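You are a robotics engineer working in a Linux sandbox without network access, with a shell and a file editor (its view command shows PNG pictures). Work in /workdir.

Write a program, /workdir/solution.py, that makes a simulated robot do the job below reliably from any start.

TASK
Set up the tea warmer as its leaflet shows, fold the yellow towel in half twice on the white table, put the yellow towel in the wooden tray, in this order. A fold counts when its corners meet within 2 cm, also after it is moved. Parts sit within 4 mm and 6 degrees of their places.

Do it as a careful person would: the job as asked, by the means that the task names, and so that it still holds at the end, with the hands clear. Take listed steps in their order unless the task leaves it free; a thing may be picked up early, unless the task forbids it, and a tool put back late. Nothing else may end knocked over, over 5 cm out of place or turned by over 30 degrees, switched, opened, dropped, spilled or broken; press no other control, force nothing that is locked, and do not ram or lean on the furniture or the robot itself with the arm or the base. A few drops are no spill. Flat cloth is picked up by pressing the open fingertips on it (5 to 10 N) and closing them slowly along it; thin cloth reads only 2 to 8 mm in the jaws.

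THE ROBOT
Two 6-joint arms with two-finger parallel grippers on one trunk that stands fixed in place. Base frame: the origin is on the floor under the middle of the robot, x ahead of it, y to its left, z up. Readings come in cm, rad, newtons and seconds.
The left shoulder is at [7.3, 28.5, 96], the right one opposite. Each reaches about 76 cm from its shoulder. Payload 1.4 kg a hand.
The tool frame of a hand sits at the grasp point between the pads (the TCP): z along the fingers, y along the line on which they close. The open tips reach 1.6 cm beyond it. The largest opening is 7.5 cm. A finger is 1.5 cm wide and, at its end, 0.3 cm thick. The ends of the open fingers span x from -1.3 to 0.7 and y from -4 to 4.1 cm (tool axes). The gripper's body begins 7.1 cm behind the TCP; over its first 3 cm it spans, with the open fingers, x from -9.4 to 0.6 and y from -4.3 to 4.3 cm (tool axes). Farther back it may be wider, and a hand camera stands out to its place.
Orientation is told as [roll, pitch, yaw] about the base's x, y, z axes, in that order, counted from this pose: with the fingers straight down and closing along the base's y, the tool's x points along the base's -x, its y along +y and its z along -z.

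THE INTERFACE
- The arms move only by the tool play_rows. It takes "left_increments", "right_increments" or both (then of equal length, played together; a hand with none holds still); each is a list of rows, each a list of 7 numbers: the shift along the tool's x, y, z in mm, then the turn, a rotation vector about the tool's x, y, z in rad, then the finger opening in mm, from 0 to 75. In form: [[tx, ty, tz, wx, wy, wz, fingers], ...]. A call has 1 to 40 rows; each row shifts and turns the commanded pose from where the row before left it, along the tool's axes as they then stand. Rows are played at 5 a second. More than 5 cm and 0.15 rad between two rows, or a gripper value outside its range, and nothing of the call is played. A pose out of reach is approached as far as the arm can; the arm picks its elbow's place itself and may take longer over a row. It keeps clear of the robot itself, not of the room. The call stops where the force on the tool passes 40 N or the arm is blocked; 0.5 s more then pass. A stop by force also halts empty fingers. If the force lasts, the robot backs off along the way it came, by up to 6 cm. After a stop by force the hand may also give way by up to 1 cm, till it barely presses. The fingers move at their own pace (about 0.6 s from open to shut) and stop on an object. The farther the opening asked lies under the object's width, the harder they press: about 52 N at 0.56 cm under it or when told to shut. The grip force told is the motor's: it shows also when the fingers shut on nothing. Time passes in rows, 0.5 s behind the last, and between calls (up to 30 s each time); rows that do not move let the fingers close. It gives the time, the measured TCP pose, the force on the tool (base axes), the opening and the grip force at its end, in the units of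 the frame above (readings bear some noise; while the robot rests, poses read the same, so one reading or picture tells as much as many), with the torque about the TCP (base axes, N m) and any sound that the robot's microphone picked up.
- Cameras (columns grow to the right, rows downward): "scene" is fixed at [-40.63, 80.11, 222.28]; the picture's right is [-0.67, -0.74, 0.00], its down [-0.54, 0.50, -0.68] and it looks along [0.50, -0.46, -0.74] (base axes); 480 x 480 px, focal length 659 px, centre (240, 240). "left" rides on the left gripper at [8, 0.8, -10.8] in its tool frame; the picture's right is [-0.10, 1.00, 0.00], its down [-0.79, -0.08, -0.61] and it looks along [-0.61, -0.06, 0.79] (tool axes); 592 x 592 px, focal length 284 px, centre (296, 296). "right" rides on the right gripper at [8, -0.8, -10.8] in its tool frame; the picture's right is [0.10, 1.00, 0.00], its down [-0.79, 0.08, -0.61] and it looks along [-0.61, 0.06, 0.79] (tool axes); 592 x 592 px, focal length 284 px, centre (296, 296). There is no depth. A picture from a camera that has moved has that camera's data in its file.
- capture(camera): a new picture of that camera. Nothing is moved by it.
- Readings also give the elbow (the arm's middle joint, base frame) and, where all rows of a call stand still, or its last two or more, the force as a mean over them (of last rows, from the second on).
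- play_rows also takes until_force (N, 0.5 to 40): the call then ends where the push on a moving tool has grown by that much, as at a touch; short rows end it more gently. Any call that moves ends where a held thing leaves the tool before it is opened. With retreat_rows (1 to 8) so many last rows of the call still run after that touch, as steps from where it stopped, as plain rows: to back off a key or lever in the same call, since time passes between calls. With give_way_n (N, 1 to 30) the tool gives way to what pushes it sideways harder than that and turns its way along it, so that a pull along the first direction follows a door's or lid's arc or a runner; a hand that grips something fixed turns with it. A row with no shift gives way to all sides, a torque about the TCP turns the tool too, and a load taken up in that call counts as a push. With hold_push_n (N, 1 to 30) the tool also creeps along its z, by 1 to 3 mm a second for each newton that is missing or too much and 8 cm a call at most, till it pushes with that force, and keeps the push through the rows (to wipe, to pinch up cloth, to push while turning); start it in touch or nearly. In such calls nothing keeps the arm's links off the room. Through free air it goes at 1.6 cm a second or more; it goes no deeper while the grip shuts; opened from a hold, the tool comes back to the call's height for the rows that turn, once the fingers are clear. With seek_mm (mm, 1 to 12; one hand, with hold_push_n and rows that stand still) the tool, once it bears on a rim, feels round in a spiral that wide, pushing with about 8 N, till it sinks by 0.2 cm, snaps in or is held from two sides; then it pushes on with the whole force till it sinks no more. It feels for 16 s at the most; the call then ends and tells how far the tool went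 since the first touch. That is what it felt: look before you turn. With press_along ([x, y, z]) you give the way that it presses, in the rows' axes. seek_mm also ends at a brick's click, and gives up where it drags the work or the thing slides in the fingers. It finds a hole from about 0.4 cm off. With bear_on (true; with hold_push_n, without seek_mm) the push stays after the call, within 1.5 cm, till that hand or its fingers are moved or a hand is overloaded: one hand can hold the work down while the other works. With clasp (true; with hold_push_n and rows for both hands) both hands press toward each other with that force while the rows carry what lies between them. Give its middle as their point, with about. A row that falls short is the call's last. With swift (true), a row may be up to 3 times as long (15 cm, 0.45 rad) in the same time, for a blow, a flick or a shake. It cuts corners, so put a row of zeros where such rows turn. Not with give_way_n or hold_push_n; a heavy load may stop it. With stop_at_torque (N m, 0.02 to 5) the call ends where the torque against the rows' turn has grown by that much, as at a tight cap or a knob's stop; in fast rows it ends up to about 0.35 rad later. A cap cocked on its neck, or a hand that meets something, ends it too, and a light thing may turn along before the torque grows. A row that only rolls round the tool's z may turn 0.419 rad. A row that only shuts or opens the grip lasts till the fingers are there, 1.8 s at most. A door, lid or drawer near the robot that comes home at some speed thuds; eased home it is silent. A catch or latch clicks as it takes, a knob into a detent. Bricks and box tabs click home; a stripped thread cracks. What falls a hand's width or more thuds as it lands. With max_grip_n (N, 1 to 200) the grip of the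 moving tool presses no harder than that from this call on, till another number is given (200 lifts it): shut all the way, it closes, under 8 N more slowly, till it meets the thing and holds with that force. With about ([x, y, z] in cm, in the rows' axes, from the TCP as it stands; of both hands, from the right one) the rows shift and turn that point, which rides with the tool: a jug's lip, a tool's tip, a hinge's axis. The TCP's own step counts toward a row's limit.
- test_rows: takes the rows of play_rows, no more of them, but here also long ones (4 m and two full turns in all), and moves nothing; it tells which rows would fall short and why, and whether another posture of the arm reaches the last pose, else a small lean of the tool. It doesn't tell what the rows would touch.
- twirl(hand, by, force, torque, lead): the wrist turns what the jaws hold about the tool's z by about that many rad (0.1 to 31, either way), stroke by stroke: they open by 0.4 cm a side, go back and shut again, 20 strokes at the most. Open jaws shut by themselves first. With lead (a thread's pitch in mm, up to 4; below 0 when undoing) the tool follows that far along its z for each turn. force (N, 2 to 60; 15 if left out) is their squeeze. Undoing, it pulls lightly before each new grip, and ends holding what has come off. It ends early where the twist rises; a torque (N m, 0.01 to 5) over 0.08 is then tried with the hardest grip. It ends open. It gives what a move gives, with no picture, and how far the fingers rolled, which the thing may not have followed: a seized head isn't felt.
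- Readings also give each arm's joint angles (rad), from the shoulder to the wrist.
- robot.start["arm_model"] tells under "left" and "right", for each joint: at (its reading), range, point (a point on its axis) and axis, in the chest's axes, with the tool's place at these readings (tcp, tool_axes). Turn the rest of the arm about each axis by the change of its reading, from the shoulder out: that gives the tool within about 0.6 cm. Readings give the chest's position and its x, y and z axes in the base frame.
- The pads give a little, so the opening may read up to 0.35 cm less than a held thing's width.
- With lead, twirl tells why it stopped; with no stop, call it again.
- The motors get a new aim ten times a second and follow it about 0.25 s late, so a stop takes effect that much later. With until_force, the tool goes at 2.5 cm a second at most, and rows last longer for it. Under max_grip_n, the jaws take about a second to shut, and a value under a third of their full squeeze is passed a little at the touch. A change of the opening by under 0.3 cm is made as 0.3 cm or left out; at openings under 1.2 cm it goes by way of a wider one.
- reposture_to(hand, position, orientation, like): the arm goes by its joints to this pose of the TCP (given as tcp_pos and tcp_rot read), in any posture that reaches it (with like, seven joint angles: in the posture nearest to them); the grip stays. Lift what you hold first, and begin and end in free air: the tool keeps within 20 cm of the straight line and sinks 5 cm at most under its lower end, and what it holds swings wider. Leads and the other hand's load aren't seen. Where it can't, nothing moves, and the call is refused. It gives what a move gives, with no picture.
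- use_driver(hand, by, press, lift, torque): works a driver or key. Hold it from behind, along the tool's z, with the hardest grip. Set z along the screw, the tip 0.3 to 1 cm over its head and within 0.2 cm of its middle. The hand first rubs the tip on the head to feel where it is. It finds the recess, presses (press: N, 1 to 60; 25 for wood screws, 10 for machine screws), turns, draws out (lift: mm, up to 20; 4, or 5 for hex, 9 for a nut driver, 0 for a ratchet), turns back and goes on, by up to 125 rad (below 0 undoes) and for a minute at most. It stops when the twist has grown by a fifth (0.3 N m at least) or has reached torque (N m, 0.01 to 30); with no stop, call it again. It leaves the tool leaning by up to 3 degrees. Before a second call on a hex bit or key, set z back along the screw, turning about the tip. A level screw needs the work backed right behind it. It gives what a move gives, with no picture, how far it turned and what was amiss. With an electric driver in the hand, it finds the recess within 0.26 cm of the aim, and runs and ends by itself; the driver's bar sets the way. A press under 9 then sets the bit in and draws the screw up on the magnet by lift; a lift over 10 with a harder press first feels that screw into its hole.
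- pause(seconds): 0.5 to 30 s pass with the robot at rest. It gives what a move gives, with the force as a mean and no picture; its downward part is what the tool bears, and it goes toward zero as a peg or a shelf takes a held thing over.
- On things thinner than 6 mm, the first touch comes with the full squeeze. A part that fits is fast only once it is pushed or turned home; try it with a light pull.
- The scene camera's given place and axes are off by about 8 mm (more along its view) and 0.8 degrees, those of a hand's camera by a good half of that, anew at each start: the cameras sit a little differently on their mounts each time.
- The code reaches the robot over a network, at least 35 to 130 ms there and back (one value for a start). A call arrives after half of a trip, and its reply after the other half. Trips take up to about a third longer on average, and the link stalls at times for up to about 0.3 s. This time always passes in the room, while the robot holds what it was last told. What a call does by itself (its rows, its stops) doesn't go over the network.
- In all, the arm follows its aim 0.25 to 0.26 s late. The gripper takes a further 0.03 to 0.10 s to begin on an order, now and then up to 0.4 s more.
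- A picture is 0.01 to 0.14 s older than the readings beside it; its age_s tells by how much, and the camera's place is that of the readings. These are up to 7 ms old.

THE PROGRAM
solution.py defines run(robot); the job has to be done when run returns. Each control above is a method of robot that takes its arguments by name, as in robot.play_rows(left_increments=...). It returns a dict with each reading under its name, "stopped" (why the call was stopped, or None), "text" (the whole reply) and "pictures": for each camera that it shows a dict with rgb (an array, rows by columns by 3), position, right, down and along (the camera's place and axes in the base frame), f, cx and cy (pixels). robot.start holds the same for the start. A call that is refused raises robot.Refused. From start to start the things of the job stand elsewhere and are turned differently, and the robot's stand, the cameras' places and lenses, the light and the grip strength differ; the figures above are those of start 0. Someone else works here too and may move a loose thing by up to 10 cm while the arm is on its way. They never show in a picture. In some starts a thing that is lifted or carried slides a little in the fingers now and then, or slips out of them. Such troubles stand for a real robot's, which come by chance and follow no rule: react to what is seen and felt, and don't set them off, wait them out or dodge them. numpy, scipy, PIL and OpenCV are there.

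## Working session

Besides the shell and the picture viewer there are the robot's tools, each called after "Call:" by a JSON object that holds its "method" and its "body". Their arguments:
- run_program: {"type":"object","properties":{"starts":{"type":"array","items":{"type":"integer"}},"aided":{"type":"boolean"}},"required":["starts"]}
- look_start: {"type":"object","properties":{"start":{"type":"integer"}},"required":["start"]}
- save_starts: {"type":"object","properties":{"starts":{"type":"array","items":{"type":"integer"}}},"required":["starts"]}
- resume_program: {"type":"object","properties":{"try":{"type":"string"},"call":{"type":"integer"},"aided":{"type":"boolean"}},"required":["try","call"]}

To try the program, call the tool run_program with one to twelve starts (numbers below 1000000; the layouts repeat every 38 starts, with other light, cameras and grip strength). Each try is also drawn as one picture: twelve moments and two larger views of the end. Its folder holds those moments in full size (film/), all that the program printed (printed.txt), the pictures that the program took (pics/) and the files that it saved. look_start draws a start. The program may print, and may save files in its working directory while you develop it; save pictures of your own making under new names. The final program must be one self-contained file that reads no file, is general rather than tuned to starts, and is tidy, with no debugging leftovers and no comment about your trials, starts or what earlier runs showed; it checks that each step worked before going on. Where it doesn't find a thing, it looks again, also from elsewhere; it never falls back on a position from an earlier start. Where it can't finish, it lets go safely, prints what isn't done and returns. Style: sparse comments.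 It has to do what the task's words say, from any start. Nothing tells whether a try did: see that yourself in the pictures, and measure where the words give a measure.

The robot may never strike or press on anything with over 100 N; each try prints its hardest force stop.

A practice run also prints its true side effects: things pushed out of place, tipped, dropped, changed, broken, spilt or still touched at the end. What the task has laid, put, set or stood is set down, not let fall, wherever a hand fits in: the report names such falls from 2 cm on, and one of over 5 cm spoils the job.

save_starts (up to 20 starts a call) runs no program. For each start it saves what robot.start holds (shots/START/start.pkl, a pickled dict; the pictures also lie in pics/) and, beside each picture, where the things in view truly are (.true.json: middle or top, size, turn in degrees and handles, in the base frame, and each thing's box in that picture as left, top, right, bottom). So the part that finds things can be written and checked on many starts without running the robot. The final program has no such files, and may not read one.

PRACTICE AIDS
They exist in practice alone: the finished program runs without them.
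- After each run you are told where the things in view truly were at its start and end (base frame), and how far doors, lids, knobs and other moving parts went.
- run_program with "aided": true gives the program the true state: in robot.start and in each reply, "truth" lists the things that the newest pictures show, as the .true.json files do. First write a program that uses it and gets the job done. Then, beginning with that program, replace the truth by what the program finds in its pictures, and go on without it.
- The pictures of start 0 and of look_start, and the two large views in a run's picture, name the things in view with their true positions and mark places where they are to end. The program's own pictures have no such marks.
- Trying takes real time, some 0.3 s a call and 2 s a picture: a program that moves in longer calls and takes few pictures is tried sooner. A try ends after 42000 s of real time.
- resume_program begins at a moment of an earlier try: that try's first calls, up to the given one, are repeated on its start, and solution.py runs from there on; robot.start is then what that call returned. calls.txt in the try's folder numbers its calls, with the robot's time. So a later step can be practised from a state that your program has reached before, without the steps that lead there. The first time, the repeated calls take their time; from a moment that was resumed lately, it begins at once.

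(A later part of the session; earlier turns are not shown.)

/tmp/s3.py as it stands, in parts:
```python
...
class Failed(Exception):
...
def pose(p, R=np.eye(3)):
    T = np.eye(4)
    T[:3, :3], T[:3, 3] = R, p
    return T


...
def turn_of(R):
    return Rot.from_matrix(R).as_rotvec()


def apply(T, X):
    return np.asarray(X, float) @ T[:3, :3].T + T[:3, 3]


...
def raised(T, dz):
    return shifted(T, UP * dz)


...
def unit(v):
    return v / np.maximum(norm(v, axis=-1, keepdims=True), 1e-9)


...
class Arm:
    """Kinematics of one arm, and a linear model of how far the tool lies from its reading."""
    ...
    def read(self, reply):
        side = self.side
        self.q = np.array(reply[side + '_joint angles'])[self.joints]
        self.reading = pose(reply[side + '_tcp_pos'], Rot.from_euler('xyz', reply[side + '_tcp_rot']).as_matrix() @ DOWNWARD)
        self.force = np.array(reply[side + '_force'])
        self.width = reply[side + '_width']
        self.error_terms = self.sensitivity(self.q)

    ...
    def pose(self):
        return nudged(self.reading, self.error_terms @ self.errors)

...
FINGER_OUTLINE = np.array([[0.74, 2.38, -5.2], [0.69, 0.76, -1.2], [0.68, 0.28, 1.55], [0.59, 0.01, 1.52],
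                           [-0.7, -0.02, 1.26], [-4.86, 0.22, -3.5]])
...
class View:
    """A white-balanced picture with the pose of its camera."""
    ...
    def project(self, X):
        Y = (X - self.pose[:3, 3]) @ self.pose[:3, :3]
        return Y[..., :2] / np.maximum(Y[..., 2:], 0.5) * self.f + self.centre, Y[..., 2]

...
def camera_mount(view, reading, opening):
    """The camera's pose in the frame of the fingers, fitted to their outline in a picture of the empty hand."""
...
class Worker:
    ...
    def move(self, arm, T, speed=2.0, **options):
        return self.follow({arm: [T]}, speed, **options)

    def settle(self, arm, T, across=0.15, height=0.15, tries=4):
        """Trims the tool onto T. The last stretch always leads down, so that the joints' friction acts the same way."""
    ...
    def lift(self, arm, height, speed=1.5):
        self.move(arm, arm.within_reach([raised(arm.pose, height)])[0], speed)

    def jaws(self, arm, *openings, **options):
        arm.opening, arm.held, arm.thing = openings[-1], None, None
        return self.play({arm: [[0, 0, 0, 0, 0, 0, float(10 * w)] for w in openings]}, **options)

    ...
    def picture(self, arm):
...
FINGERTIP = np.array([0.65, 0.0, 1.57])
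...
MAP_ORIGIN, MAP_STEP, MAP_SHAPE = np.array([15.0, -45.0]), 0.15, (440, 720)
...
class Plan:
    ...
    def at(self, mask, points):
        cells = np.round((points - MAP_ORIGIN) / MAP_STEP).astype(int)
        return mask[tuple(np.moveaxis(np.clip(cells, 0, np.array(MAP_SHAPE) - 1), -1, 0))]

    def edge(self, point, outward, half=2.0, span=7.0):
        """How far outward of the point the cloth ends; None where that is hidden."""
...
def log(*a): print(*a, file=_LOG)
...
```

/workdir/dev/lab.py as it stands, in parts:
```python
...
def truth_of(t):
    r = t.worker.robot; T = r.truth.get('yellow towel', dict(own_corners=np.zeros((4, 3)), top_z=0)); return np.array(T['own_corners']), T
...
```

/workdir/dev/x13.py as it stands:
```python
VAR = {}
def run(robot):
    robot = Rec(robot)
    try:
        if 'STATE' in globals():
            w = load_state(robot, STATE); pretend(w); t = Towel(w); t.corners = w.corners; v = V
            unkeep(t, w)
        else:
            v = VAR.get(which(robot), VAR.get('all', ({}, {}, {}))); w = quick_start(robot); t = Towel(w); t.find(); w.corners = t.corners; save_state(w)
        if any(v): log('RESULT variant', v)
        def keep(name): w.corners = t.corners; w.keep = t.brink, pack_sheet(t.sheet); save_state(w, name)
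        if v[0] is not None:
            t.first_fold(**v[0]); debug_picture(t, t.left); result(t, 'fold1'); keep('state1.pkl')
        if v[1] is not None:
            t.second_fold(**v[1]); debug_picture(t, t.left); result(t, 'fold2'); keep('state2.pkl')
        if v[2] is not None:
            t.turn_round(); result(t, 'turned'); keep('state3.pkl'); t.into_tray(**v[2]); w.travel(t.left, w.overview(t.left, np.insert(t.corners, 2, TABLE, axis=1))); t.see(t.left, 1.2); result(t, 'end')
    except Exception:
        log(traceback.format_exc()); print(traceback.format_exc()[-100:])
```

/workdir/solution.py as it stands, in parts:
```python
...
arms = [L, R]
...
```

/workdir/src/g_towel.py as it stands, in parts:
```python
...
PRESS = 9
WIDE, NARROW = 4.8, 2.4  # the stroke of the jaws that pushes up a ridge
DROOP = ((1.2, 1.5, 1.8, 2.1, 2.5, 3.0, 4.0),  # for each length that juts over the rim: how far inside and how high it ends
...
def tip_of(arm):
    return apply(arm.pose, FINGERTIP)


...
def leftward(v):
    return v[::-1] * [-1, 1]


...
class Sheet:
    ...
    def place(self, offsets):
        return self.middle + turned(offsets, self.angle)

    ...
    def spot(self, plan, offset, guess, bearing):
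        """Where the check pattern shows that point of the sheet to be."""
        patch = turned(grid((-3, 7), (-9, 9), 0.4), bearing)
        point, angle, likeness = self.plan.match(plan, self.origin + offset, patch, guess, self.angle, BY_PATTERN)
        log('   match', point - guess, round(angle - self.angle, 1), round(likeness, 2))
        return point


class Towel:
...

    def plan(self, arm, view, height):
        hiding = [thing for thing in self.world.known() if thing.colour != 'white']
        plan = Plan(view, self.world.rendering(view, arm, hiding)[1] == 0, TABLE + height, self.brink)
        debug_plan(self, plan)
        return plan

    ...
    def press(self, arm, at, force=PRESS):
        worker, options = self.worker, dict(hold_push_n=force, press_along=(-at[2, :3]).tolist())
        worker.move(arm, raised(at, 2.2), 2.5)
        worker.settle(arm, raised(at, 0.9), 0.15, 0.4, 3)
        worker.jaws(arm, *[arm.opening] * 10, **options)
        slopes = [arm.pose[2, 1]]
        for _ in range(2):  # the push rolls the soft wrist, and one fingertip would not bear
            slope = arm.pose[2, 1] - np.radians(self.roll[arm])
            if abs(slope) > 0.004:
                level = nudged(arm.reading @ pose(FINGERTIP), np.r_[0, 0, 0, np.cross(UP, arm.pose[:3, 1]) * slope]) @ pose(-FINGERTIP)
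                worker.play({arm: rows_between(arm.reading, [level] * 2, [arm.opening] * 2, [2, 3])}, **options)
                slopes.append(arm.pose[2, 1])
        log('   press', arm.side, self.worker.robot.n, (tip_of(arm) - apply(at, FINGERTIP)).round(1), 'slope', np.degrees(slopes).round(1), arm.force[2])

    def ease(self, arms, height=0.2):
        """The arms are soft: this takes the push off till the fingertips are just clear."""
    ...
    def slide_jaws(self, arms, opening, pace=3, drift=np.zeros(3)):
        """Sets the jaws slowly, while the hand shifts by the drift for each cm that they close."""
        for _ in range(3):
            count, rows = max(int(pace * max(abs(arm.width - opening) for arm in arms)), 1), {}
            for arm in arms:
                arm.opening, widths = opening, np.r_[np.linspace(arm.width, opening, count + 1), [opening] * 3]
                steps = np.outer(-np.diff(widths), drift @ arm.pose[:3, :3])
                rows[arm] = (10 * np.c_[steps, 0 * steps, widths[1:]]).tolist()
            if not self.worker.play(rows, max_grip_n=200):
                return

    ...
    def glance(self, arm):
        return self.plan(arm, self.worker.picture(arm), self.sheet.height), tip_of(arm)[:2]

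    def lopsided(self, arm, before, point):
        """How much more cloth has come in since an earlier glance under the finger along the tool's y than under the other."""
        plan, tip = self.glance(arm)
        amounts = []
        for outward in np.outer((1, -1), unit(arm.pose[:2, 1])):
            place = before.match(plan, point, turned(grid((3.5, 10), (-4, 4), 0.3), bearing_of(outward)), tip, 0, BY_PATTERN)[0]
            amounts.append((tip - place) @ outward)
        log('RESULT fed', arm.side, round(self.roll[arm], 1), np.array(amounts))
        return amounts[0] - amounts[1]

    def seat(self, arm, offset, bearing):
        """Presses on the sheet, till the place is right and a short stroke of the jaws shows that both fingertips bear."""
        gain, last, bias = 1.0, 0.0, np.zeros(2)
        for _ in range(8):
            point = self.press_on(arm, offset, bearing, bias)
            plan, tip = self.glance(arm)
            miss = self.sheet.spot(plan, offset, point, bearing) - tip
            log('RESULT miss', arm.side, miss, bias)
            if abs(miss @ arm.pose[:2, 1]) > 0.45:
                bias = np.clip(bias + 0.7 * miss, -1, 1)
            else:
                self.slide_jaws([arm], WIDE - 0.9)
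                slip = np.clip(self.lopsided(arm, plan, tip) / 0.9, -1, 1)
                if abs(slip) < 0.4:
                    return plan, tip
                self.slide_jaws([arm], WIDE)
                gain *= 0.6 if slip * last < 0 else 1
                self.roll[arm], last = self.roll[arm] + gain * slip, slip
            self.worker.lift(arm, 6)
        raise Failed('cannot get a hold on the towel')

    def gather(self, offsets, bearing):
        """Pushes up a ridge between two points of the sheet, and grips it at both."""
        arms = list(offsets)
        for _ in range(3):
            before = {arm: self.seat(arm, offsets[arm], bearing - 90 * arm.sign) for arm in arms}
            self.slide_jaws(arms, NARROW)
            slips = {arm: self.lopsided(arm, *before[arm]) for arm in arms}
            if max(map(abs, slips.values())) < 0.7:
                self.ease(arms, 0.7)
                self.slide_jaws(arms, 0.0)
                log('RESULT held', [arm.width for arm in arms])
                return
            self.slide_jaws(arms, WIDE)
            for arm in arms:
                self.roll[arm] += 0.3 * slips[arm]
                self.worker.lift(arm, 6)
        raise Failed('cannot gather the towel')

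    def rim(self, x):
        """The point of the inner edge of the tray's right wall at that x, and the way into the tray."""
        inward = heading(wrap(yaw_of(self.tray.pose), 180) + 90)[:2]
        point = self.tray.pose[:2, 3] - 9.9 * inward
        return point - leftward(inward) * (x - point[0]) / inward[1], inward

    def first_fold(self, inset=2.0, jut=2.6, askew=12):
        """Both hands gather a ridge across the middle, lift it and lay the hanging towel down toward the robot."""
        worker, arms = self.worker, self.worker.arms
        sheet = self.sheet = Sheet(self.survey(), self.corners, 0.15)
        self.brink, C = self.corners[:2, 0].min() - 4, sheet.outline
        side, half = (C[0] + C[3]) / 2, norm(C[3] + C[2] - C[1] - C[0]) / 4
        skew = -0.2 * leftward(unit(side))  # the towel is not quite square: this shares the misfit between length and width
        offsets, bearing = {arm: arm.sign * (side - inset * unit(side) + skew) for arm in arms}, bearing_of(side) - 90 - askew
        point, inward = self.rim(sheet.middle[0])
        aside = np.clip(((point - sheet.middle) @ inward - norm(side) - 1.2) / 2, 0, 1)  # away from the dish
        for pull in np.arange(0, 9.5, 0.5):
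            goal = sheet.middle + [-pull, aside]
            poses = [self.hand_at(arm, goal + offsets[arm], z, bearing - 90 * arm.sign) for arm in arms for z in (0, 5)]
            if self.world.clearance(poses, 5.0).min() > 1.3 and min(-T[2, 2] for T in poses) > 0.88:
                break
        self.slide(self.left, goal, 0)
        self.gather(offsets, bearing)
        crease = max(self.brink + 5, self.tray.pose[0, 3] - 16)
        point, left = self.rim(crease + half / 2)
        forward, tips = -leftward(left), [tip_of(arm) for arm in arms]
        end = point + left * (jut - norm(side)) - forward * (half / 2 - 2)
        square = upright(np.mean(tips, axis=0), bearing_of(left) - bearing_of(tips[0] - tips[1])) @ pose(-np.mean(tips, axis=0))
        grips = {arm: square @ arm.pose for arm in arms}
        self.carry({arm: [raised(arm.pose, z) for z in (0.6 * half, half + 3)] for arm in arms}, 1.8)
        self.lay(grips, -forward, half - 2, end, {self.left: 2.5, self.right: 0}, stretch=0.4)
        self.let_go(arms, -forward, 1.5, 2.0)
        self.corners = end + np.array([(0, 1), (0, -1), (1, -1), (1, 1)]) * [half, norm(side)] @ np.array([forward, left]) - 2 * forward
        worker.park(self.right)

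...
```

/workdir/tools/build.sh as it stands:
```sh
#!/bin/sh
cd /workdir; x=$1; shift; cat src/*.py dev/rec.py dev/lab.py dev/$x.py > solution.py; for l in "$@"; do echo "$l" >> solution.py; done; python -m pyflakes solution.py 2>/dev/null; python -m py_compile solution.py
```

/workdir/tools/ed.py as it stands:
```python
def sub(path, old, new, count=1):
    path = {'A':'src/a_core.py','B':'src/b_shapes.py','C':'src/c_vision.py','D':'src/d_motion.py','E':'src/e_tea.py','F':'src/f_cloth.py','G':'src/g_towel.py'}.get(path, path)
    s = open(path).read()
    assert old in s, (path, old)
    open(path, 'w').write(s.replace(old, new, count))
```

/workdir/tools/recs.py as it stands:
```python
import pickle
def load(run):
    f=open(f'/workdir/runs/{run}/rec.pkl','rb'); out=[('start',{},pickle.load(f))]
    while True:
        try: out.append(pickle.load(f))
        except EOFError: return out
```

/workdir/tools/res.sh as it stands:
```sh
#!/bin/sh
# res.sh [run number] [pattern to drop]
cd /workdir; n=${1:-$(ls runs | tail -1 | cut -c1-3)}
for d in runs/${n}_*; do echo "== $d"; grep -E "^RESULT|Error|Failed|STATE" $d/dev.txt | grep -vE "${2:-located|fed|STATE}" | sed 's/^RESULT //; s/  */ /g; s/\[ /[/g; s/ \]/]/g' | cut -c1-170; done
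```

Call:
{"method": "resume_program", "body": {"try": "082_start16", "call": 59, "aided": true}}

```text
start 16: the program ran to its end; ended at 123 s after 27 calls; force stops 0; side effects: honey towel is still touched; picture: runs/083_start16/film.png
truly, at the start (base frame, cm): green tea warmer middle [54.0, -34.5, 76.5], turned -45.0 degrees; tealight middle [41.3, -39.7, 74.8], turned -83.0 degrees; cross grate middle [38.4, -45.5, 74.6], turned -51.0 degrees; green teapot middle [53.9, -57.0, 78.4], turned 180.0 degrees; ginger piece middle [35.5, -36.8, 74.8], turned -75.0 degrees; steel infuser middle [54.9, -46.5, 77.0], turned -86.0 degrees; blooming tea ball middle [38.0, -30.0, 76.0], turned -89.0 degrees; green teapot lid middle [38.1, -63.3, 75.9], turned 47.0 degrees; yellow towel middle [51.5, -7.1, 74.1], its own corners [[35.4, 11.2, 74.2], [36.6, -25.0, 74.3], [66.7, -24.9, 74.1], [65.5, 11.4, 74.1]], 100% lying open; white table top [56.5, -18.0, 74.0], turned -90.0 degrees; wooden tray middle [46.8, 23.9, 75.2], turned 0.0 degrees; little dish middle [38.0, -30.0, 74.6], turned -89.0 degrees
truly, at the end (base frame, cm): green tea warmer middle [54.0, -34.5, 76.5], turned -45.0 degrees; tealight middle [41.3, -39.7, 74.8], turned -83.0 degrees; cross grate middle [38.4, -45.5, 74.6], turned -51.0 degrees; green teapot middle [53.9, -57.0, 78.4], turned 180.0 degrees; ginger piece middle [35.5, -36.8, 74.8], turned -75.0 degrees; steel infuser middle [54.9, -46.5, 77.0], turned -86.0 degrees; blooming tea ball middle [38.0, -30.0, 76.0], turned -89.0 degrees; green teapot lid middle [38.1, -63.3, 75.9], turned 47.0 degrees; yellow towel middle [46.6, -6.4, 86.2], its own corners [[45.8, 11.8, 78.3], [45.9, -24.2, 78.6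], [47.0, -23.2, 78.6], [46.9, 12.1, 81.8]], 9% lying open; white table top [56.5, -18.0, 74.0], turned -90.0 degrees; towel tray top [46.8, 23.9, 74.5], turned 0.0 degrees; little dish middle [38.0, -30.0, 74.6], turned -89.0 degrees; wooden tray middle [46.8, 23.9, 75.2], turned 0.0 degrees; teapot leaflet middle [73.9, -48.0, 85.4], turned -90.0 degrees
```

```bash
cd /workdir && tools/res.sh 083; python tools/pm.py 4 400 170,110,430,370 083_start16:26-60l
```

```text
== runs/083_start16
27 narrow 2.29 2.31 L [47.32 9.87 73.45] [-14.42 12.58] R [47.08 -22.75 74.16] [-13.38 14.12] [-0.1 -0.2] 75.7
36 eased 2.26 2.29 L [46.96 10.07 74.39] [-14.26 12.24] R [46.8 -22.92 75.1] [-13.1 14.7] [-0.1 -0.2] 75.8
38 shut 1.74 1.79 L [46.96 9.95 74.57] [-14.26 11.54] R [46.72 -22.92 75.1] [-13.02 14.98] [-0.1 -0.2] 76.5
40 shut 1.22 1.2 L [46.95 9.94 74.68] [-14.25 11.45] R [46.75 -22.92 75.16] [-13.05 14.75] [-0.1 -0.2] 76.7
42 shut 0.6 0.57 L [46.94 9.89 74.68] [-14.24 10.36] R [46.71 -22.88 75.13] [-13.01 14.39] [-0.1 -0.2] 76.6
44 shut 0.23 0.18 L [47.02 9.9 74.68] [-14.12 9.78] R [46.72 -22.88 75.12] [-12.42 13.38] [-0.1 -0.2] 76.6
48 up 0.23 0.18 L [46.95 10.01 77.31] [-13.45 9.25] R [46.6 -22.96 77.99] [-11.9 12.5] [-0.1 -0.2] 79.2
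52 up 0.23 0.18 L [47. 9.78 92.46] [-1.3 -0.2] R [46.79 -22.88 93.04] [-0.79 0.21] [3.5 0.] 94.4
```

View /workdir/view/m.png

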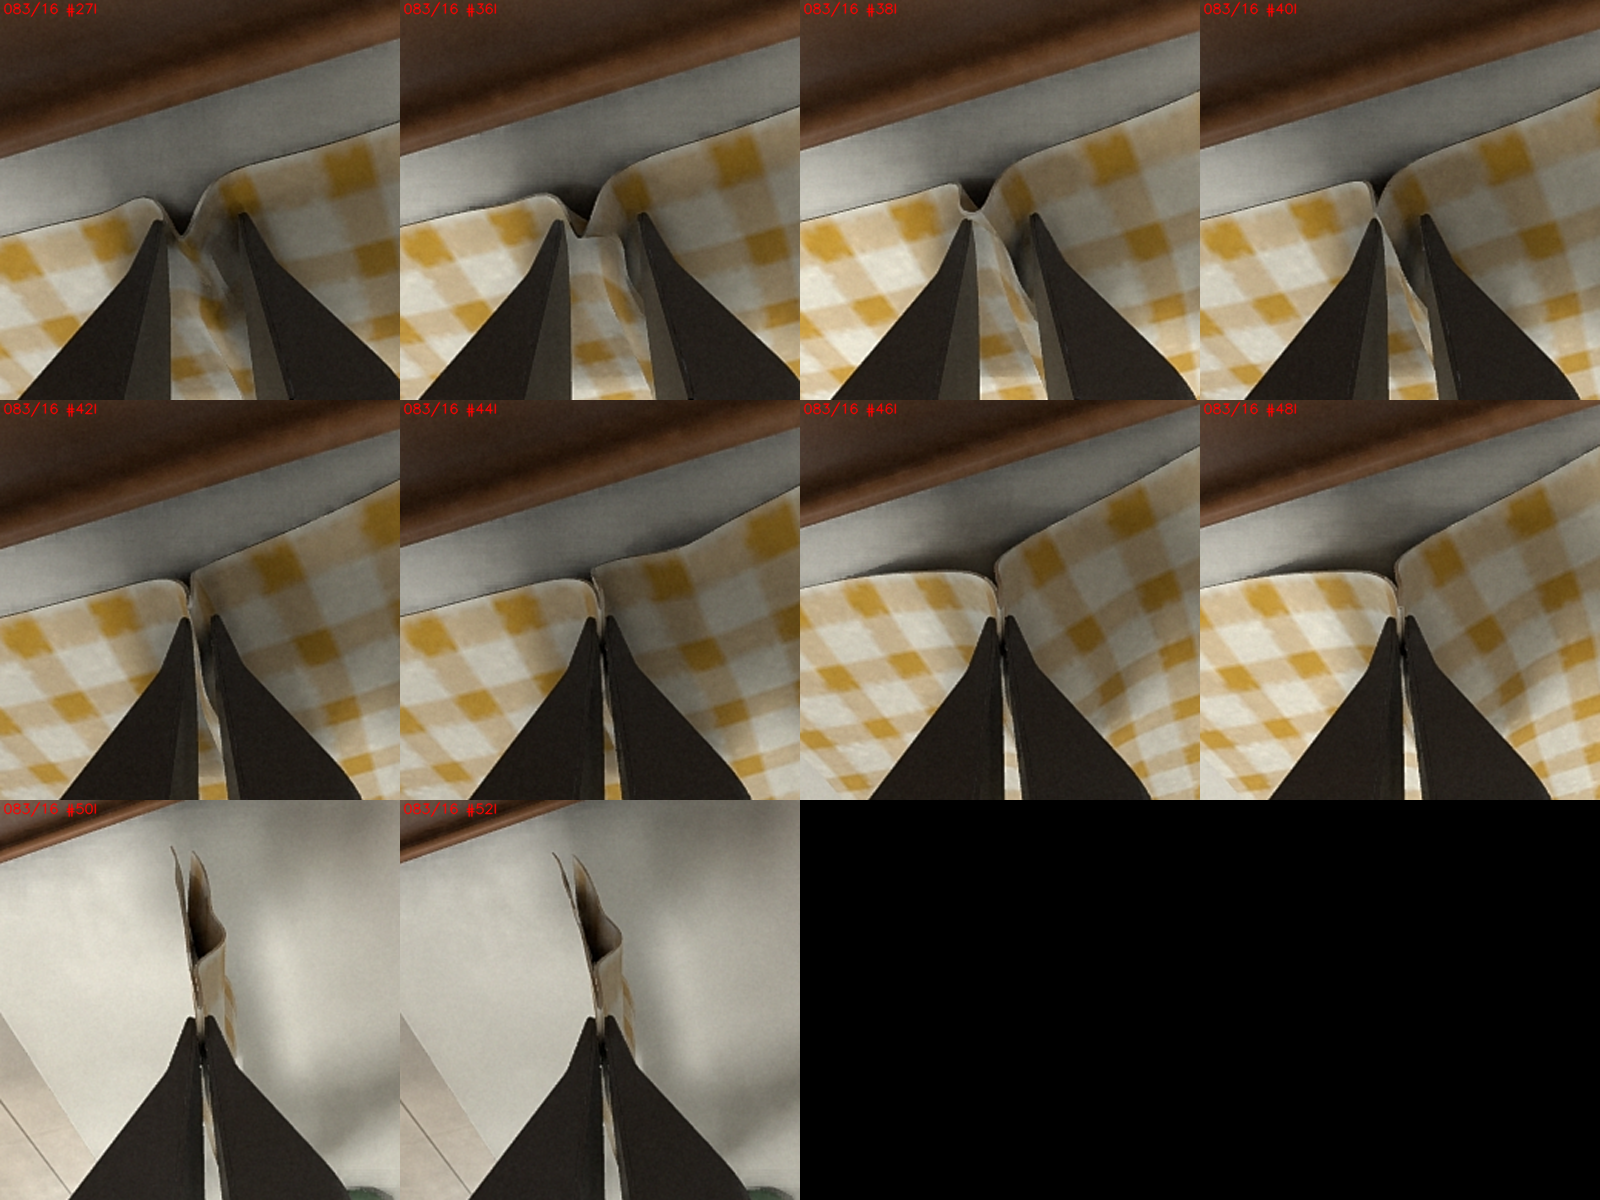

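```bash
cd /workdir && cat > tools/fake.py <<'E'
"""Offline replay of a recorded try through the code in src (exec this; then Fake(run))."""
import sys,glob,os,cv2,numpy as np,pickle
sys.path.insert(0,'/workdir/tools')
from recs import load
os.makedirs('/tmp/fake',exist_ok=True); os.chdir('/tmp/fake')
for _f in sorted(glob.glob('/workdir/src/*.py'))+['/workdir/dev/rec.py','/workdir/dev/lab.py','/workdir/dev/x13.py']: exec(compile(open(_f).read(),_f,'exec'))
class End(BaseException): pass
class Fake:
    class Refused(Exception): pass
    def __init__(s,run,upto=10**9):
        s.rec=load(run); s.start=s.rec[0][2]; s.i=0; s.upto=upto
        files=sorted(glob.glob(f'/workdir/runs/{run}/pics/*.png')); caps=[i for i,r in enumerate(s.rec) if r[0]=='capture']; s.files=dict(zip(caps,files[-len(caps):]))
    def __getattr__(s,name):
        def call(**k):
            s.i+=1
            if s.i>min(s.upto,len(s.rec)-1) or s.rec[s.i][0]!=name: raise End((s.i,name))
            r=s.rec[s.i][2]
            if name=='capture': r['pictures'][k['camera']]['rgb']=cv2.imread(s.files[s.i])[...,::-1].copy()
            return r
        return call
E
cat > dev/y9.py <<'E'
exec(open('/workdir/tools/fake.py').read())
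ims=[]
def crop(plan,p,marks):
    c=(p-MAP_ORIGIN)/MAP_STEP; s=5; M=np.float32([[0,-s,150+s*c[0]],[-s,0,150+s*c[1]]])[::-1]
    M=np.float32([[-s,0,150+s*c[1]],[0,-s,150+s*c[0]]])
    im=cv2.warpAffine(np.clip(plan.image*220,0,255).astype(np.uint8)*plan.seen[...,None],M,(300,300))
    for q,col in marks:
        d=(q-p)/MAP_STEP*s; cv2.circle(im,(int(150-d[1]),int(150-d[0])),3,col,-1)
    ims.append(im[...,::-1])
old=Towel.seat
def seat(self,arm,offset,bearing):
    plan,tip=old(self,arm,offset,bearing); S=self.sheet; C=truth_of(self)[0]
    crop(S.plan,S.origin+offset,[(S.origin+offset,(255,0,0))]); crop(plan,tip,[(tip,(0,0,255)),(S.spot(plan,offset,tip,bearing),(255,0,0))]+[(tip+s*2.5*unit(arm.pose[:2,1]),(0,255,0)) for s in (1,-1)])
    print(arm.side,'tip',tip_of(arm),'true mid',(C[0]+C[3])/2 if arm.sign>0 else (C[1]+C[2])/2)
    return plan,tip
Towel.seat=seat
for r in sys.argv[1:]:
    try: run(Fake(r,62))
    except End as e: print(e)
cv2.imwrite('/workdir/view/m.png',np.vstack([np.hstack(ims[i:i+4]) for i in range(0,len(ims)//4*4,4)]))
E
python dev/y9.py 082_start16 082_start15 082_start34
```

```text
left tip [47.03  9.95 73.58] true mid [46.15 11.7  74.15]
right tip [ 47.48 -22.65  74.25] true mid [ 47.5  -24.75  74.2 ]
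(63, 'play_rows')
left tip [42.1 24.7 74.2] true mid [41.65 26.95 74.15]
right tip [42.24 -7.74 74.19] true mid [42.4  -9.55 74.2 ]
(63, 'capture')
left tip [51.8  31.01 74.23] true mid [51.2  32.65 74.15]
right tip [52.5  -1.17 74.14] true mid [52.65 -3.6  74.15]
(63, 'capture')
```

View /workdir/view/m.png

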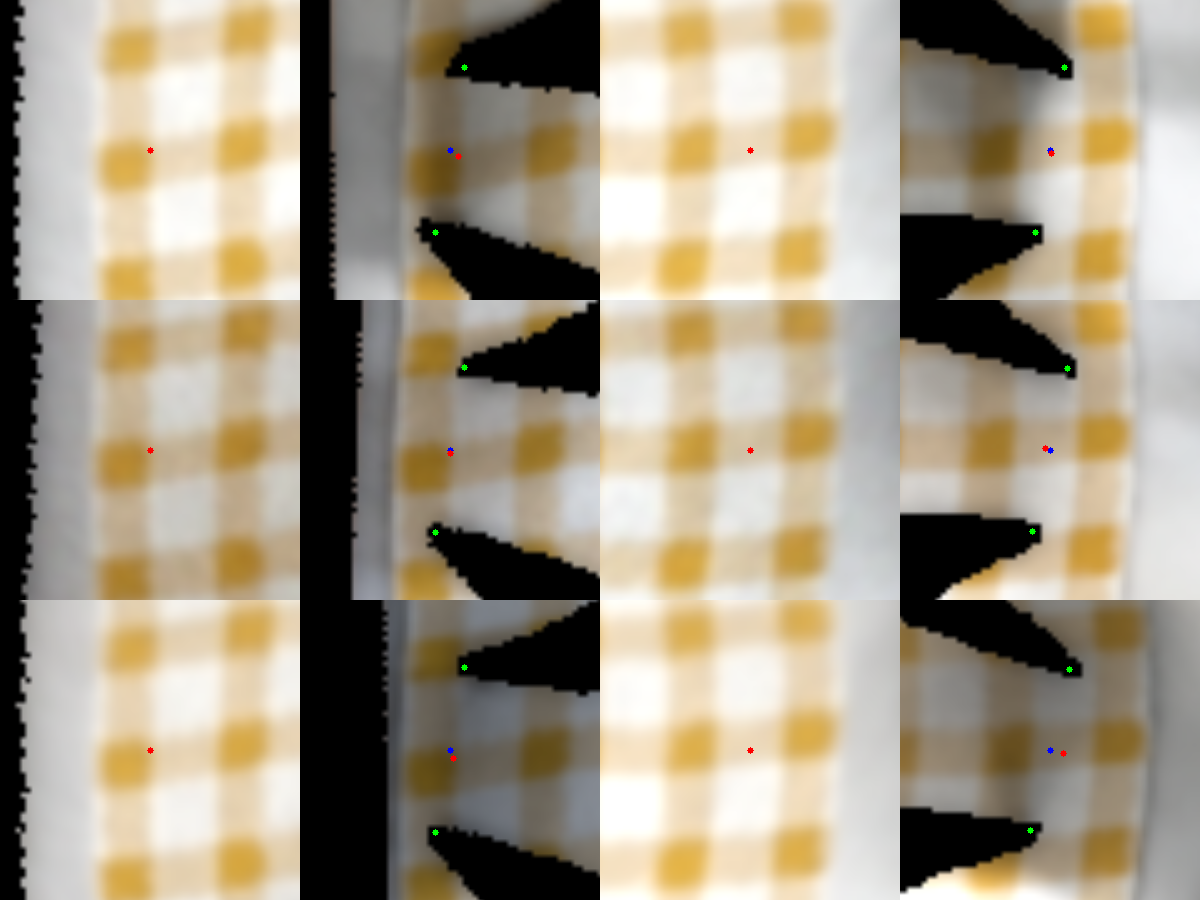

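```bash
cd /workdir && cp -r src dev/src_082 && python - <<'E'
exec(open('tools/ed.py').read())
sub('G','''            if max(map(abs, slips.values())) < 0.7:
                self.ease(arms, 0.7)
                self.slide_jaws(arms, 0.0)
                log('RESULT held', [arm.width for arm in arms])
                return
            self.slide_jaws(arms, WIDE)
            for arm in arms:
                self.roll[arm] += 0.3 * slips[arm]
                self.worker.lift(arm, 6)
        raise Failed('cannot gather the towel')
''','''            if max(map(abs, slips.values())) < 0.7:
                top = truth_of(self)[1]['top_z']
                self.ease(arms, CLEAR)
                top2 = truth_of(self)[1]['top_z']
                self.slide_jaws(arms, 0.0)
                misfits = [self.uneven(arm, self.sheet.place(offsets[arm]) - self.sheet.middle) for arm in arms]
                C = truth_of(self)[0]
                log('RESULT held', WIDE, NARROW, CLEAR, [arm.width for arm in arms], 'seen', np.round(misfits, 1), 'true', np.round([2 * tip_of(arms[0])[0] - C[0, 0] - C[3, 0], 2 * tip_of(arms[1])[0] - C[1, 0] - C[2, 0]], 1), 'span', (C[[3, 2], 0] - C[[0, 1], 0]).round(1), 'y', (C[[0, 1], 1] - C[[3, 2], 1]).round(1), 'top', np.round(np.array([top, top2, truth_of(self)[1]['top_z']]) - 74, 1))
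                if max(map(abs, misfits)) < 1.3 and min(arm.width for arm in arms) > 0.12 and not debug_again(self):
                    return
                self.slide_jaws(arms, NARROW + 1)
                for arm in arms:
                    self.bear(arm, PRESS)
                self.slide_jaws(arms, 7.5)
            else:
                self.slide_jaws(arms, WIDE)
            for arm in arms:
                self.roll[arm] += 0.3 * slips[arm]
                self.worker.lift(arm, 6)
            C = truth_of(self)[0]; log('RESULT   flattened', (C[[3, 2], 0] - C[[0, 1], 0]).round(1), round(truth_of(self)[1]['top_z'] - 74, 1))
        raise Failed('cannot gather the towel')

    def uneven(self, arm, outward):
        """How much farther the gathered towel reaches on one side of the fingers than on the other."""
        plan, tip = self.glance(arm)
        outward = unit(outward)
        ends = [plan.edge(tip - 1.5 * outward + 12.5 * way, way, span=4.5) for way in np.outer((1, -1), arm.sign * leftward(outward))]
        return np.inf if None in ends else ends[0] - ends[1]
''')
sub('G','for _ in range(3):\n            before = {','for _ in range(9):\n            before = {')
sub('G','''        worker, options = self.worker, dict(hold_push_n=force, press_along=(-at[2, :3]).tolist())
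        worker.move(arm, raised(at, 2.2), 2.5)
        worker.settle(arm, raised(at, 0.9), 0.15, 0.4, 3)
        worker.jaws(''','''        self.worker.move(arm, raised(at, 2.2), 2.5)
        self.worker.settle(arm, raised(at, 0.9), 0.15, 0.4, 3)
        self.bear(arm, force)

    def bear(self, arm, force):
        """Presses down with both fingertips."""
        worker, options = self.worker, dict(hold_push_n=force, press_along=(-arm.pose[2, :3]).tolist())
        worker.jaws(''')
sub('G',"(tip_of(arm) - apply(at, FINGERTIP)).round(1)","tip_of(arm).round(1)")
sub('G',"WIDE, NARROW = 4.8, 2.4 ","CLEAR = 0.7\nWIDE, NARROW = 4.8, 2.4 ")
sub('G',"        skew = -0.2 * leftward(unit(side))  # the towel is not quite square: this shares the misfit between length and width\n","")
sub('G',"arm.sign * (side - inset * unit(side) + skew)","arm.sign * (side - inset * unit(side)) - [0.1, 0.5]")
sub('G',"if abs(miss @ arm.pose[:2, 1]) > 0.45:","if abs(miss @ arm.pose[:2, 1]) > 0.3:")
sub('G',"self.brink, C = self.corners[:2, 0].min() - 4, sheet.outline","self.brink, C = self.corners[:2, 0].min() - 4, sheet.outline")
sub('G','''        plan, tip = self.glance(arm)
        outward = unit(outward)''','''        plan, tip = self.plan(arm, self.worker.picture(arm), 0.15, MAP_ORIGIN[0]), tip_of(arm)[:2]
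        outward = unit(outward)''')
sub('G',"def plan(self, arm, view, height):","def plan(self, arm, view, height, brink=None):")
sub('G',"TABLE + height, self.brink)","TABLE + height, brink or self.brink)")
open('dev/lab.py','a').write('''
TRIALS = []
def debug_again(t):
    if not TRIALS: return False
    globals().update(TRIALS.pop(0)); return True
''')
E
tools/build.sh x13 "VAR={'all':({},None,None)}" "WIDE,NARROW,CLEAR=4.0,1.5,.7" "TRIALS=[dict(WIDE=4.0,NARROW=1.5,CLEAR=.35),dict(WIDE=4.8,NARROW=2.4,CLEAR=.35),dict(WIDE=4.2,NARROW=1.9,CLEAR=.5)]"
```

```text
(no output)
```

Call:
{"method": "run_program", "body": {"starts": [16,34], "aided": true}}

```text
start 16: the program ran to its end; ended at 848 s after 580 calls; force stops 0; side effects: none; picture: runs/084_start16/film.png
truly, at the start (base frame, cm): green tea warmer middle [54.0, -34.5, 76.5], turned -45.0 degrees; tealight middle [41.3, -39.7, 74.8], turned -83.0 degrees; cross grate middle [38.4, -45.5, 74.6], turned -51.0 degrees; green teapot middle [53.9, -57.0, 78.4], turned 180.0 degrees; ginger piece middle [35.5, -36.8, 74.8], turned -75.0 degrees; steel infuser middle [54.9, -46.5, 77.0], turned -86.0 degrees; blooming tea ball middle [38.0, -30.0, 76.0], turned -89.0 degrees; green teapot lid middle [38.1, -63.3, 75.9], turned 47.0 degrees; yellow towel middle [51.5, -7.1, 74.1], its own corners [[35.4, 11.2, 74.2], [36.6, -25.0, 74.3], [66.7, -24.9, 74.1], [65.5, 11.4, 74.1]], 100% lying open; white table top [56.5, -18.0, 74.0], turned -90.0 degrees; wooden tray middle [46.8, 23.9, 75.2], turned 0.0 degrees; little dish middle [38.0, -30.0, 74.6], turned -89.0 degrees
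truly, at the end (base frame, cm): green tea warmer middle [54.0, -34.5, 76.5], turned -45.0 degrees; tealight middle [41.3, -39.7, 74.8], turned -83.0 degrees; cross grate middle [38.4, -45.5, 74.6], turned -51.0 degrees; green teapot middle [53.9, -57.0, 78.4], turned 180.0 degrees; ginger piece middle [35.5, -36.8, 74.8], turned -75.0 degrees; steel infuser middle [54.9, -46.5, 77.0], turned -86.0 degrees; blooming tea ball middle [38.0, -30.0, 76.0], turned -89.0 degrees; green teapot lid middle [38.1, -63.3, 75.9], turned 47.0 degrees; yellow towel middle [51.3, -6.6, 74.2], its own corners [[41.6, 13.3, 76.0], [33.5, -20.2, 74.3], [60.8, -27.0, 74.1], [67.3, 8.4, 74.1]], 94% lying open; white table top [56.5, -18.0, 74.0], turned -90.0 degrees; towel tray top [46.8, 23.9, 74.5], turned 0.0 degrees; little dish middle [38.0, -30.0, 74.6], turned -89.0 degrees; wooden tray middle [46.8, 23.9, 75.2], turned 0.0 degrees; teapot leaflet middle [73.9, -48.0, 85.4], turned -90.0 degrees
6, in gather
    raise Failed('cannot gather the towel')
<run_path>.Failed: cannot gather the towel

start 34: the program ran to its end; ended at 760 s after 529 calls; force stops 0; side effects: none; picture: runs/084_start34/film.png
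truly, at the start (base frame, cm): green tea warmer middle [59.0, -14.5, 76.5], turned -45.0 degrees; tealight middle [46.7, -18.7, 74.8], turned -90.0 degrees; cross grate middle [43.4, -26.0, 74.6], turned -40.0 degrees; green teapot middle [58.9, -37.0, 78.4], turned 180.0 degrees; ginger piece middle [47.7, -27.3, 74.8], turned -78.0 degrees; steel infuser middle [58.0, -25.5, 77.0], turned -90.0 degrees; blooming tea ball middle [45.4, -9.0, 76.0], turned -86.0 degrees; green teapot lid middle [42.7, -44.3, 75.9], turned 121.0 degrees; yellow towel middle [56.5, 12.9, 74.1], its own corners [[40.4, 31.2, 74.2], [41.6, -5.0, 74.3], [71.7, -4.9, 74.1], [70.5, 31.4, 74.1]], 100% lying open; white table top [61.5, 2.0, 74.0], turned -90.0 degrees; towel tray top [54.1, 43.7, 74.5], turned 1.0 degrees; gingerbread roof middle [36.5, -70.5, 75.2], turned 0.0 degrees; little dish middle [45.4, -9.0, 74.6], turned -86.0 degrees; lower tree half middle [50.5, -66.1, 78.7], turned -90.0 degrees; gingerbread fence middle [45.5, -70.5, 76.9], turned -90.0 degrees; pointed tree half middle [50.5, -74.9, 79.0], turned -90.0 degrees
truly, at the end (base frame, cm): green tea warmer middle [59.0, -14.5, 76.5], turned -45.0 degrees; tealight middle [46.7, -18.7, 74.8], turned -90.0 degrees; cross grate middle [43.4, -26.0, 74.6], turned -40.0 degrees; green teapot middle [58.9, -37.0, 78.4], turned 180.0 degrees; ginger piece middle [47.7, -27.3, 74.8], turned -78.0 degrees; steel infuser middle [58.0, -25.5, 77.0], turned -90.0 degrees; blooming tea ball middle [45.4, -9.0, 76.0], turned -86.0 degrees; green teapot lid middle [42.7, -44.3, 75.9], turned 121.0 degrees; yellow towel middle [50.3, 16.5, 74.3], its own corners [[37.4, 34.0, 75.5], [37.5, -0.4, 74.2], [63.0, -1.1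, 74.1], [60.4, 33.2, 74.1]], 82% lying open; white table top [61.5, 2.0, 74.0], turned -90.0 degrees; little dish middle [45.4, -9.0, 74.6], turned -86.0 degrees; wooden tray middle [54.1, 43.7, 75.2], turned 1.0 degrees; teapot leaflet middle [78.9, -28.0, 85.4], turned -90.0 degrees
6, in gather
    raise Failed('cannot gather the towel')
<run_path>.Failed: cannot gather the towel
```

```bash
cd /workdir; tools/res.sh 084 'located|fed|STATE|miss'
```

```text
== runs/084_start16
slid 0 # 38 0-3 [-30. 0.5 0.1] 1-2 [-30. 0.] flap [-0.7 35.95] max 47.5 top 0.5
 flattened [29.5 28.5] 1.2
 flattened [29.6 27.3] 1.4
held 4.0 1.5 0.7 [0.0, 0.21] seen [inf -0.5] true [-0.9 -0.4] span [28.6 25.6] y [0.5 0.6] top [1.4 2.3 2.3]
 flattened [29.8 29.2] 0.8
held 4.0 1.5 0.7 [0.0, 0.21] seen [inf -0.4] true [-1. -0.3] span [28.5 25.9] y [0.9 1.] top [1.4 2.2 2.3]
 flattened [29.4 28.7] 1.0
held 4.0 1.5 0.7 [0.1, 0.21] seen [inf -0.5] true [-1.7 -0.] span [26. 25.7] y [3. 3.2] top [1.4 2. 2.2]
 flattened [28.7 28.4] 1.1
held 4.0 1.5 0.7 [0.18, 0.23] seen [inf 0.] true [0.2 0.2] span [25. 25.5] y [2.9 3.] top [1.5 2.2 2.2]
 flattened [26.6 28.4] 1.5
held 4.0 1.5 0.7 [0.21, 0.21] seen [inf -0.4] true [-0.3 -0.1] span [24.6 25.7] y [3.1 3.7] top [1.6 2.3 2.4]
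 flattened [26.3 28.5] 1.4
held 4.0 1.5 0.7 [0.21, 0.18] seen [inf -0.3] true [-6.7 0.1] span [25.2 25.5] y [3.7 4.5] top [1.5 2.2 2.7]
 flattened [26.6 29.] 1.5
 flattened [25.7 27.3] 2.0
 raise Failed('cannot gather the towel')
<run_path>.Failed: cannot gather the towel
== runs/084_start34
slid 0 # 38 0-3 [-30. 0.2 0.1] 1-2 [-30. -0.3] flap [-1.1 36.05] max 47.6 top 0.3
held 4.0 1.5 0.7 [0.2, 0.2] seen [-0.1 0.6] true [1.5 0.4] span [25.2 25.9] y [0.2 0.1] top [1.4 1.7 1.7]
 flattened [28.6 27.2] 1.6
held 4.0 1.5 0.35 [0.18, 0.22] seen [0.7 -6.] true [1.7 -6.1] span [25.1 25.5] y [0.4 0.1] top [1.6 1.6 1.7]
 flattened [27.3 27.3] 1.5
held 4.0 1.5 0.35 [0.2, 0.22] seen [inf -5.7] true [-6.1 -5.6] span [25.5 25.4] y [0.7 0.4] top [1.9 2. 2.3]
 flattened [27.5 26.8] 1.6
 flattened [27.2 25.9] 1.5
 flattened [26.3 24.5] 1.7
 flattened [26.9 26.] 1.8
 flattened [26. 26.4] 1.5
held 4.0 1.5 0.35 [0.26, 0.37] seen [-1. 2.8] true [-1.2 3.] span [22.3 22.8] y [-0.1 0.] top [2.6 2.9 2.3]
 flattened [24.1 25.1] 1.9
 flattened [23. 25.5] 2.0
 raise Failed('cannot gather the towel')
<run_path>.Failed: cannot gather the towel
```

```bash
cd /workdir && grep -E "RESULT (miss|fed|held|  fl)|press|match" runs/084_start16/dev.txt | head -40 | cut -c1-120; grep -B8 "RESULT held" runs/084_start16/dev.txt | grep capture | head -4
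```

```text
   press left 33 [47.3 -6.  73.5] slope [-0.1] 2.3
   match [-0.05  0.05] 0.5 0.98
   match [-0.15 -0.05] 0.5 0.97
   press left 48 [46.8  9.8 73.5] slope [0.4 0.1] 7.6
   match [-0.05  0.  ] 0.5 0.97
RESULT miss left [-0.33  0.03] [0. 0.]
   match [-0.05  0.05] 0.5 0.98
   match [-0.2   0.05] 0.5 0.97
   press left 59 [46.4  9.8 73.5] slope [ 0.6 -0. ] 8.6
   match [-0.15 -0.05] 0.5 0.97
RESULT miss left [-0.06  0.  ] [-0.23  0.02]
RESULT fed left 0.0 [0.61 0.46]
   match [-0.2  0. ] 0.0 0.98
   match [-0.15  0.  ] 0.0 0.98
   press right 69 [ 46.8 -22.5  74.4] slope [-0.2] 8.6
   match [0. 0.] 0.0 0.98
RESULT miss right [-0.05  0.03] [0. 0.]
RESULT fed right 0.0 [0.5  0.51]
RESULT fed left 0.0 [0.72 1.53]
RESULT fed right 0.0 [1.37 1.35]
RESULT   flattened [29.5 28.5] 1.2
   match [0.25 0.1 ] 1.5 0.93
   match [-0.15  0.1 ] 1.5 0.94
   press left 86 [47.1  9.7 73.5] slope [ 0.2 -0.2] 7.9
   match [-0.05 -0.1 ] 1.0 0.94
RESULT miss left [-0.32 -0.07] [0. 0.]
RESULT fed left -0.2 [0.25 0.48]
   match [-0.25  0.35] 1.5 0.67
   match [0.   0.05] 1.5 0.67
   press right 96 [ 47.3 -22.6  74.2] slope [-0.] 8.0
   match [-0.15 -0.05] 1.5 0.63
RESULT miss right [-0.29 -0.07] [0. 0.]
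RESULT fed right 0.0 [0.4  0.36]
RESULT fed left -0.2 [0.15 1.34]
RESULT fed right 0.0 [1.52 1.19]
RESULT   flattened [29.6 27.3] 1.4
   match [ 0.1  -0.15] 2.5 0.92
   match [-0.15 -0.05] 3.0 0.94
   press left 116 [47.6  9.4 73.4] slope [ 0.1 -0.4 -0.4] 7.6
   match [0.   0.15] 3.0 0.93
  #176 capture {'camera': 'left'} 0.7s
  #177 capture {'camera': 'right'} 0.9s
  #220 capture {'camera': 'left'} 0.8s
  #221 capture {'camera': 'right'} 1.1s
```

```bash
cd /workdir && grep -h "mount" runs/0[1-8]*_start*/dev.txt -H | sed 's#runs/[0-9]*_start##; s#/dev.txt: *mount##' | awk '{printf "%s %s %.2f\n",$1,$2,$NF}' | sort -u | sort -k3 -n | head -12; cat > dev/y10.py <<'E'
exec(open('/workdir/tools/fake.py').read())
ims=[]
for run,n in (('084_start16',1),('084_start16',21),('084_start34',1)):
    f=Fake(run); last=f.start
    for i in range(1,n+1):
        if 'left_tcp_pos' in f.rec[i][2]: last=f.rec[i][2]
    while f.rec[n][0]!='capture': n+=1; last=f.rec[n][2] if 'left_tcp_pos' in f.rec[n][2] else last
    arm=Arm(f.start,'left'); arm.read(last); p=f.rec[n][2]['pictures']['left']; p['rgb']=cv2.imread(f.files[n])[...,::-1].copy()
    v=View(p,None); M,q=camera_mount(v,arm.reading,arm.width); print(run,n,arm.width,M[:3,3],np.degrees(turn_of(M[:3,:3])),q,p['f'])
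    im=cv2.resize(np.uint8(255*(p['rgb'][130:450]/255.)**.6),None,fx=2,fy=2,interpolation=cv2.INTER_CUBIC)
    for s in (1,-1):
        u=v.project((FINGER_OUTLINE+[0,arm.width/2,0])*[1,s,1])[0]
        for a in u: cv2.circle(im,(int(2*a[0]),int(2*(a[1]-130))),2,(255,0,0),-1)
        cv2.polylines(im,[np.int32(2*(u-[0,130]))],False,(255,0,0),1)
    ims.append(im[...,::-1])
cv2.imwrite('/workdir/view/m.png',np.vstack(ims[:2]))
E
python dev/y10.py
```

```text
15 right 0.32
16 left 0.37
16 left 0.38
13 right 0.74
22 right 0.80
19 right 0.85
15 right 0.86
15 right 0.87
21 right 0.87
25 right 0.87
11 right 0.88
15 right 0.88
084_start16 1 7.49 [  7.67   0.84 -11.28] [-28.46 -31.64  91.71] 0.36538461538461536 284.0
084_start16 21 0.0 [  7.99   0.73 -11.81] [-27.33 -31.44  93.03] 0.5673076923076923 284.0
084_start34 1 7.5 [  8.37   1.04 -11.26] [-28.05 -31.61  91.67] 0.9711538461538461 284.0
```

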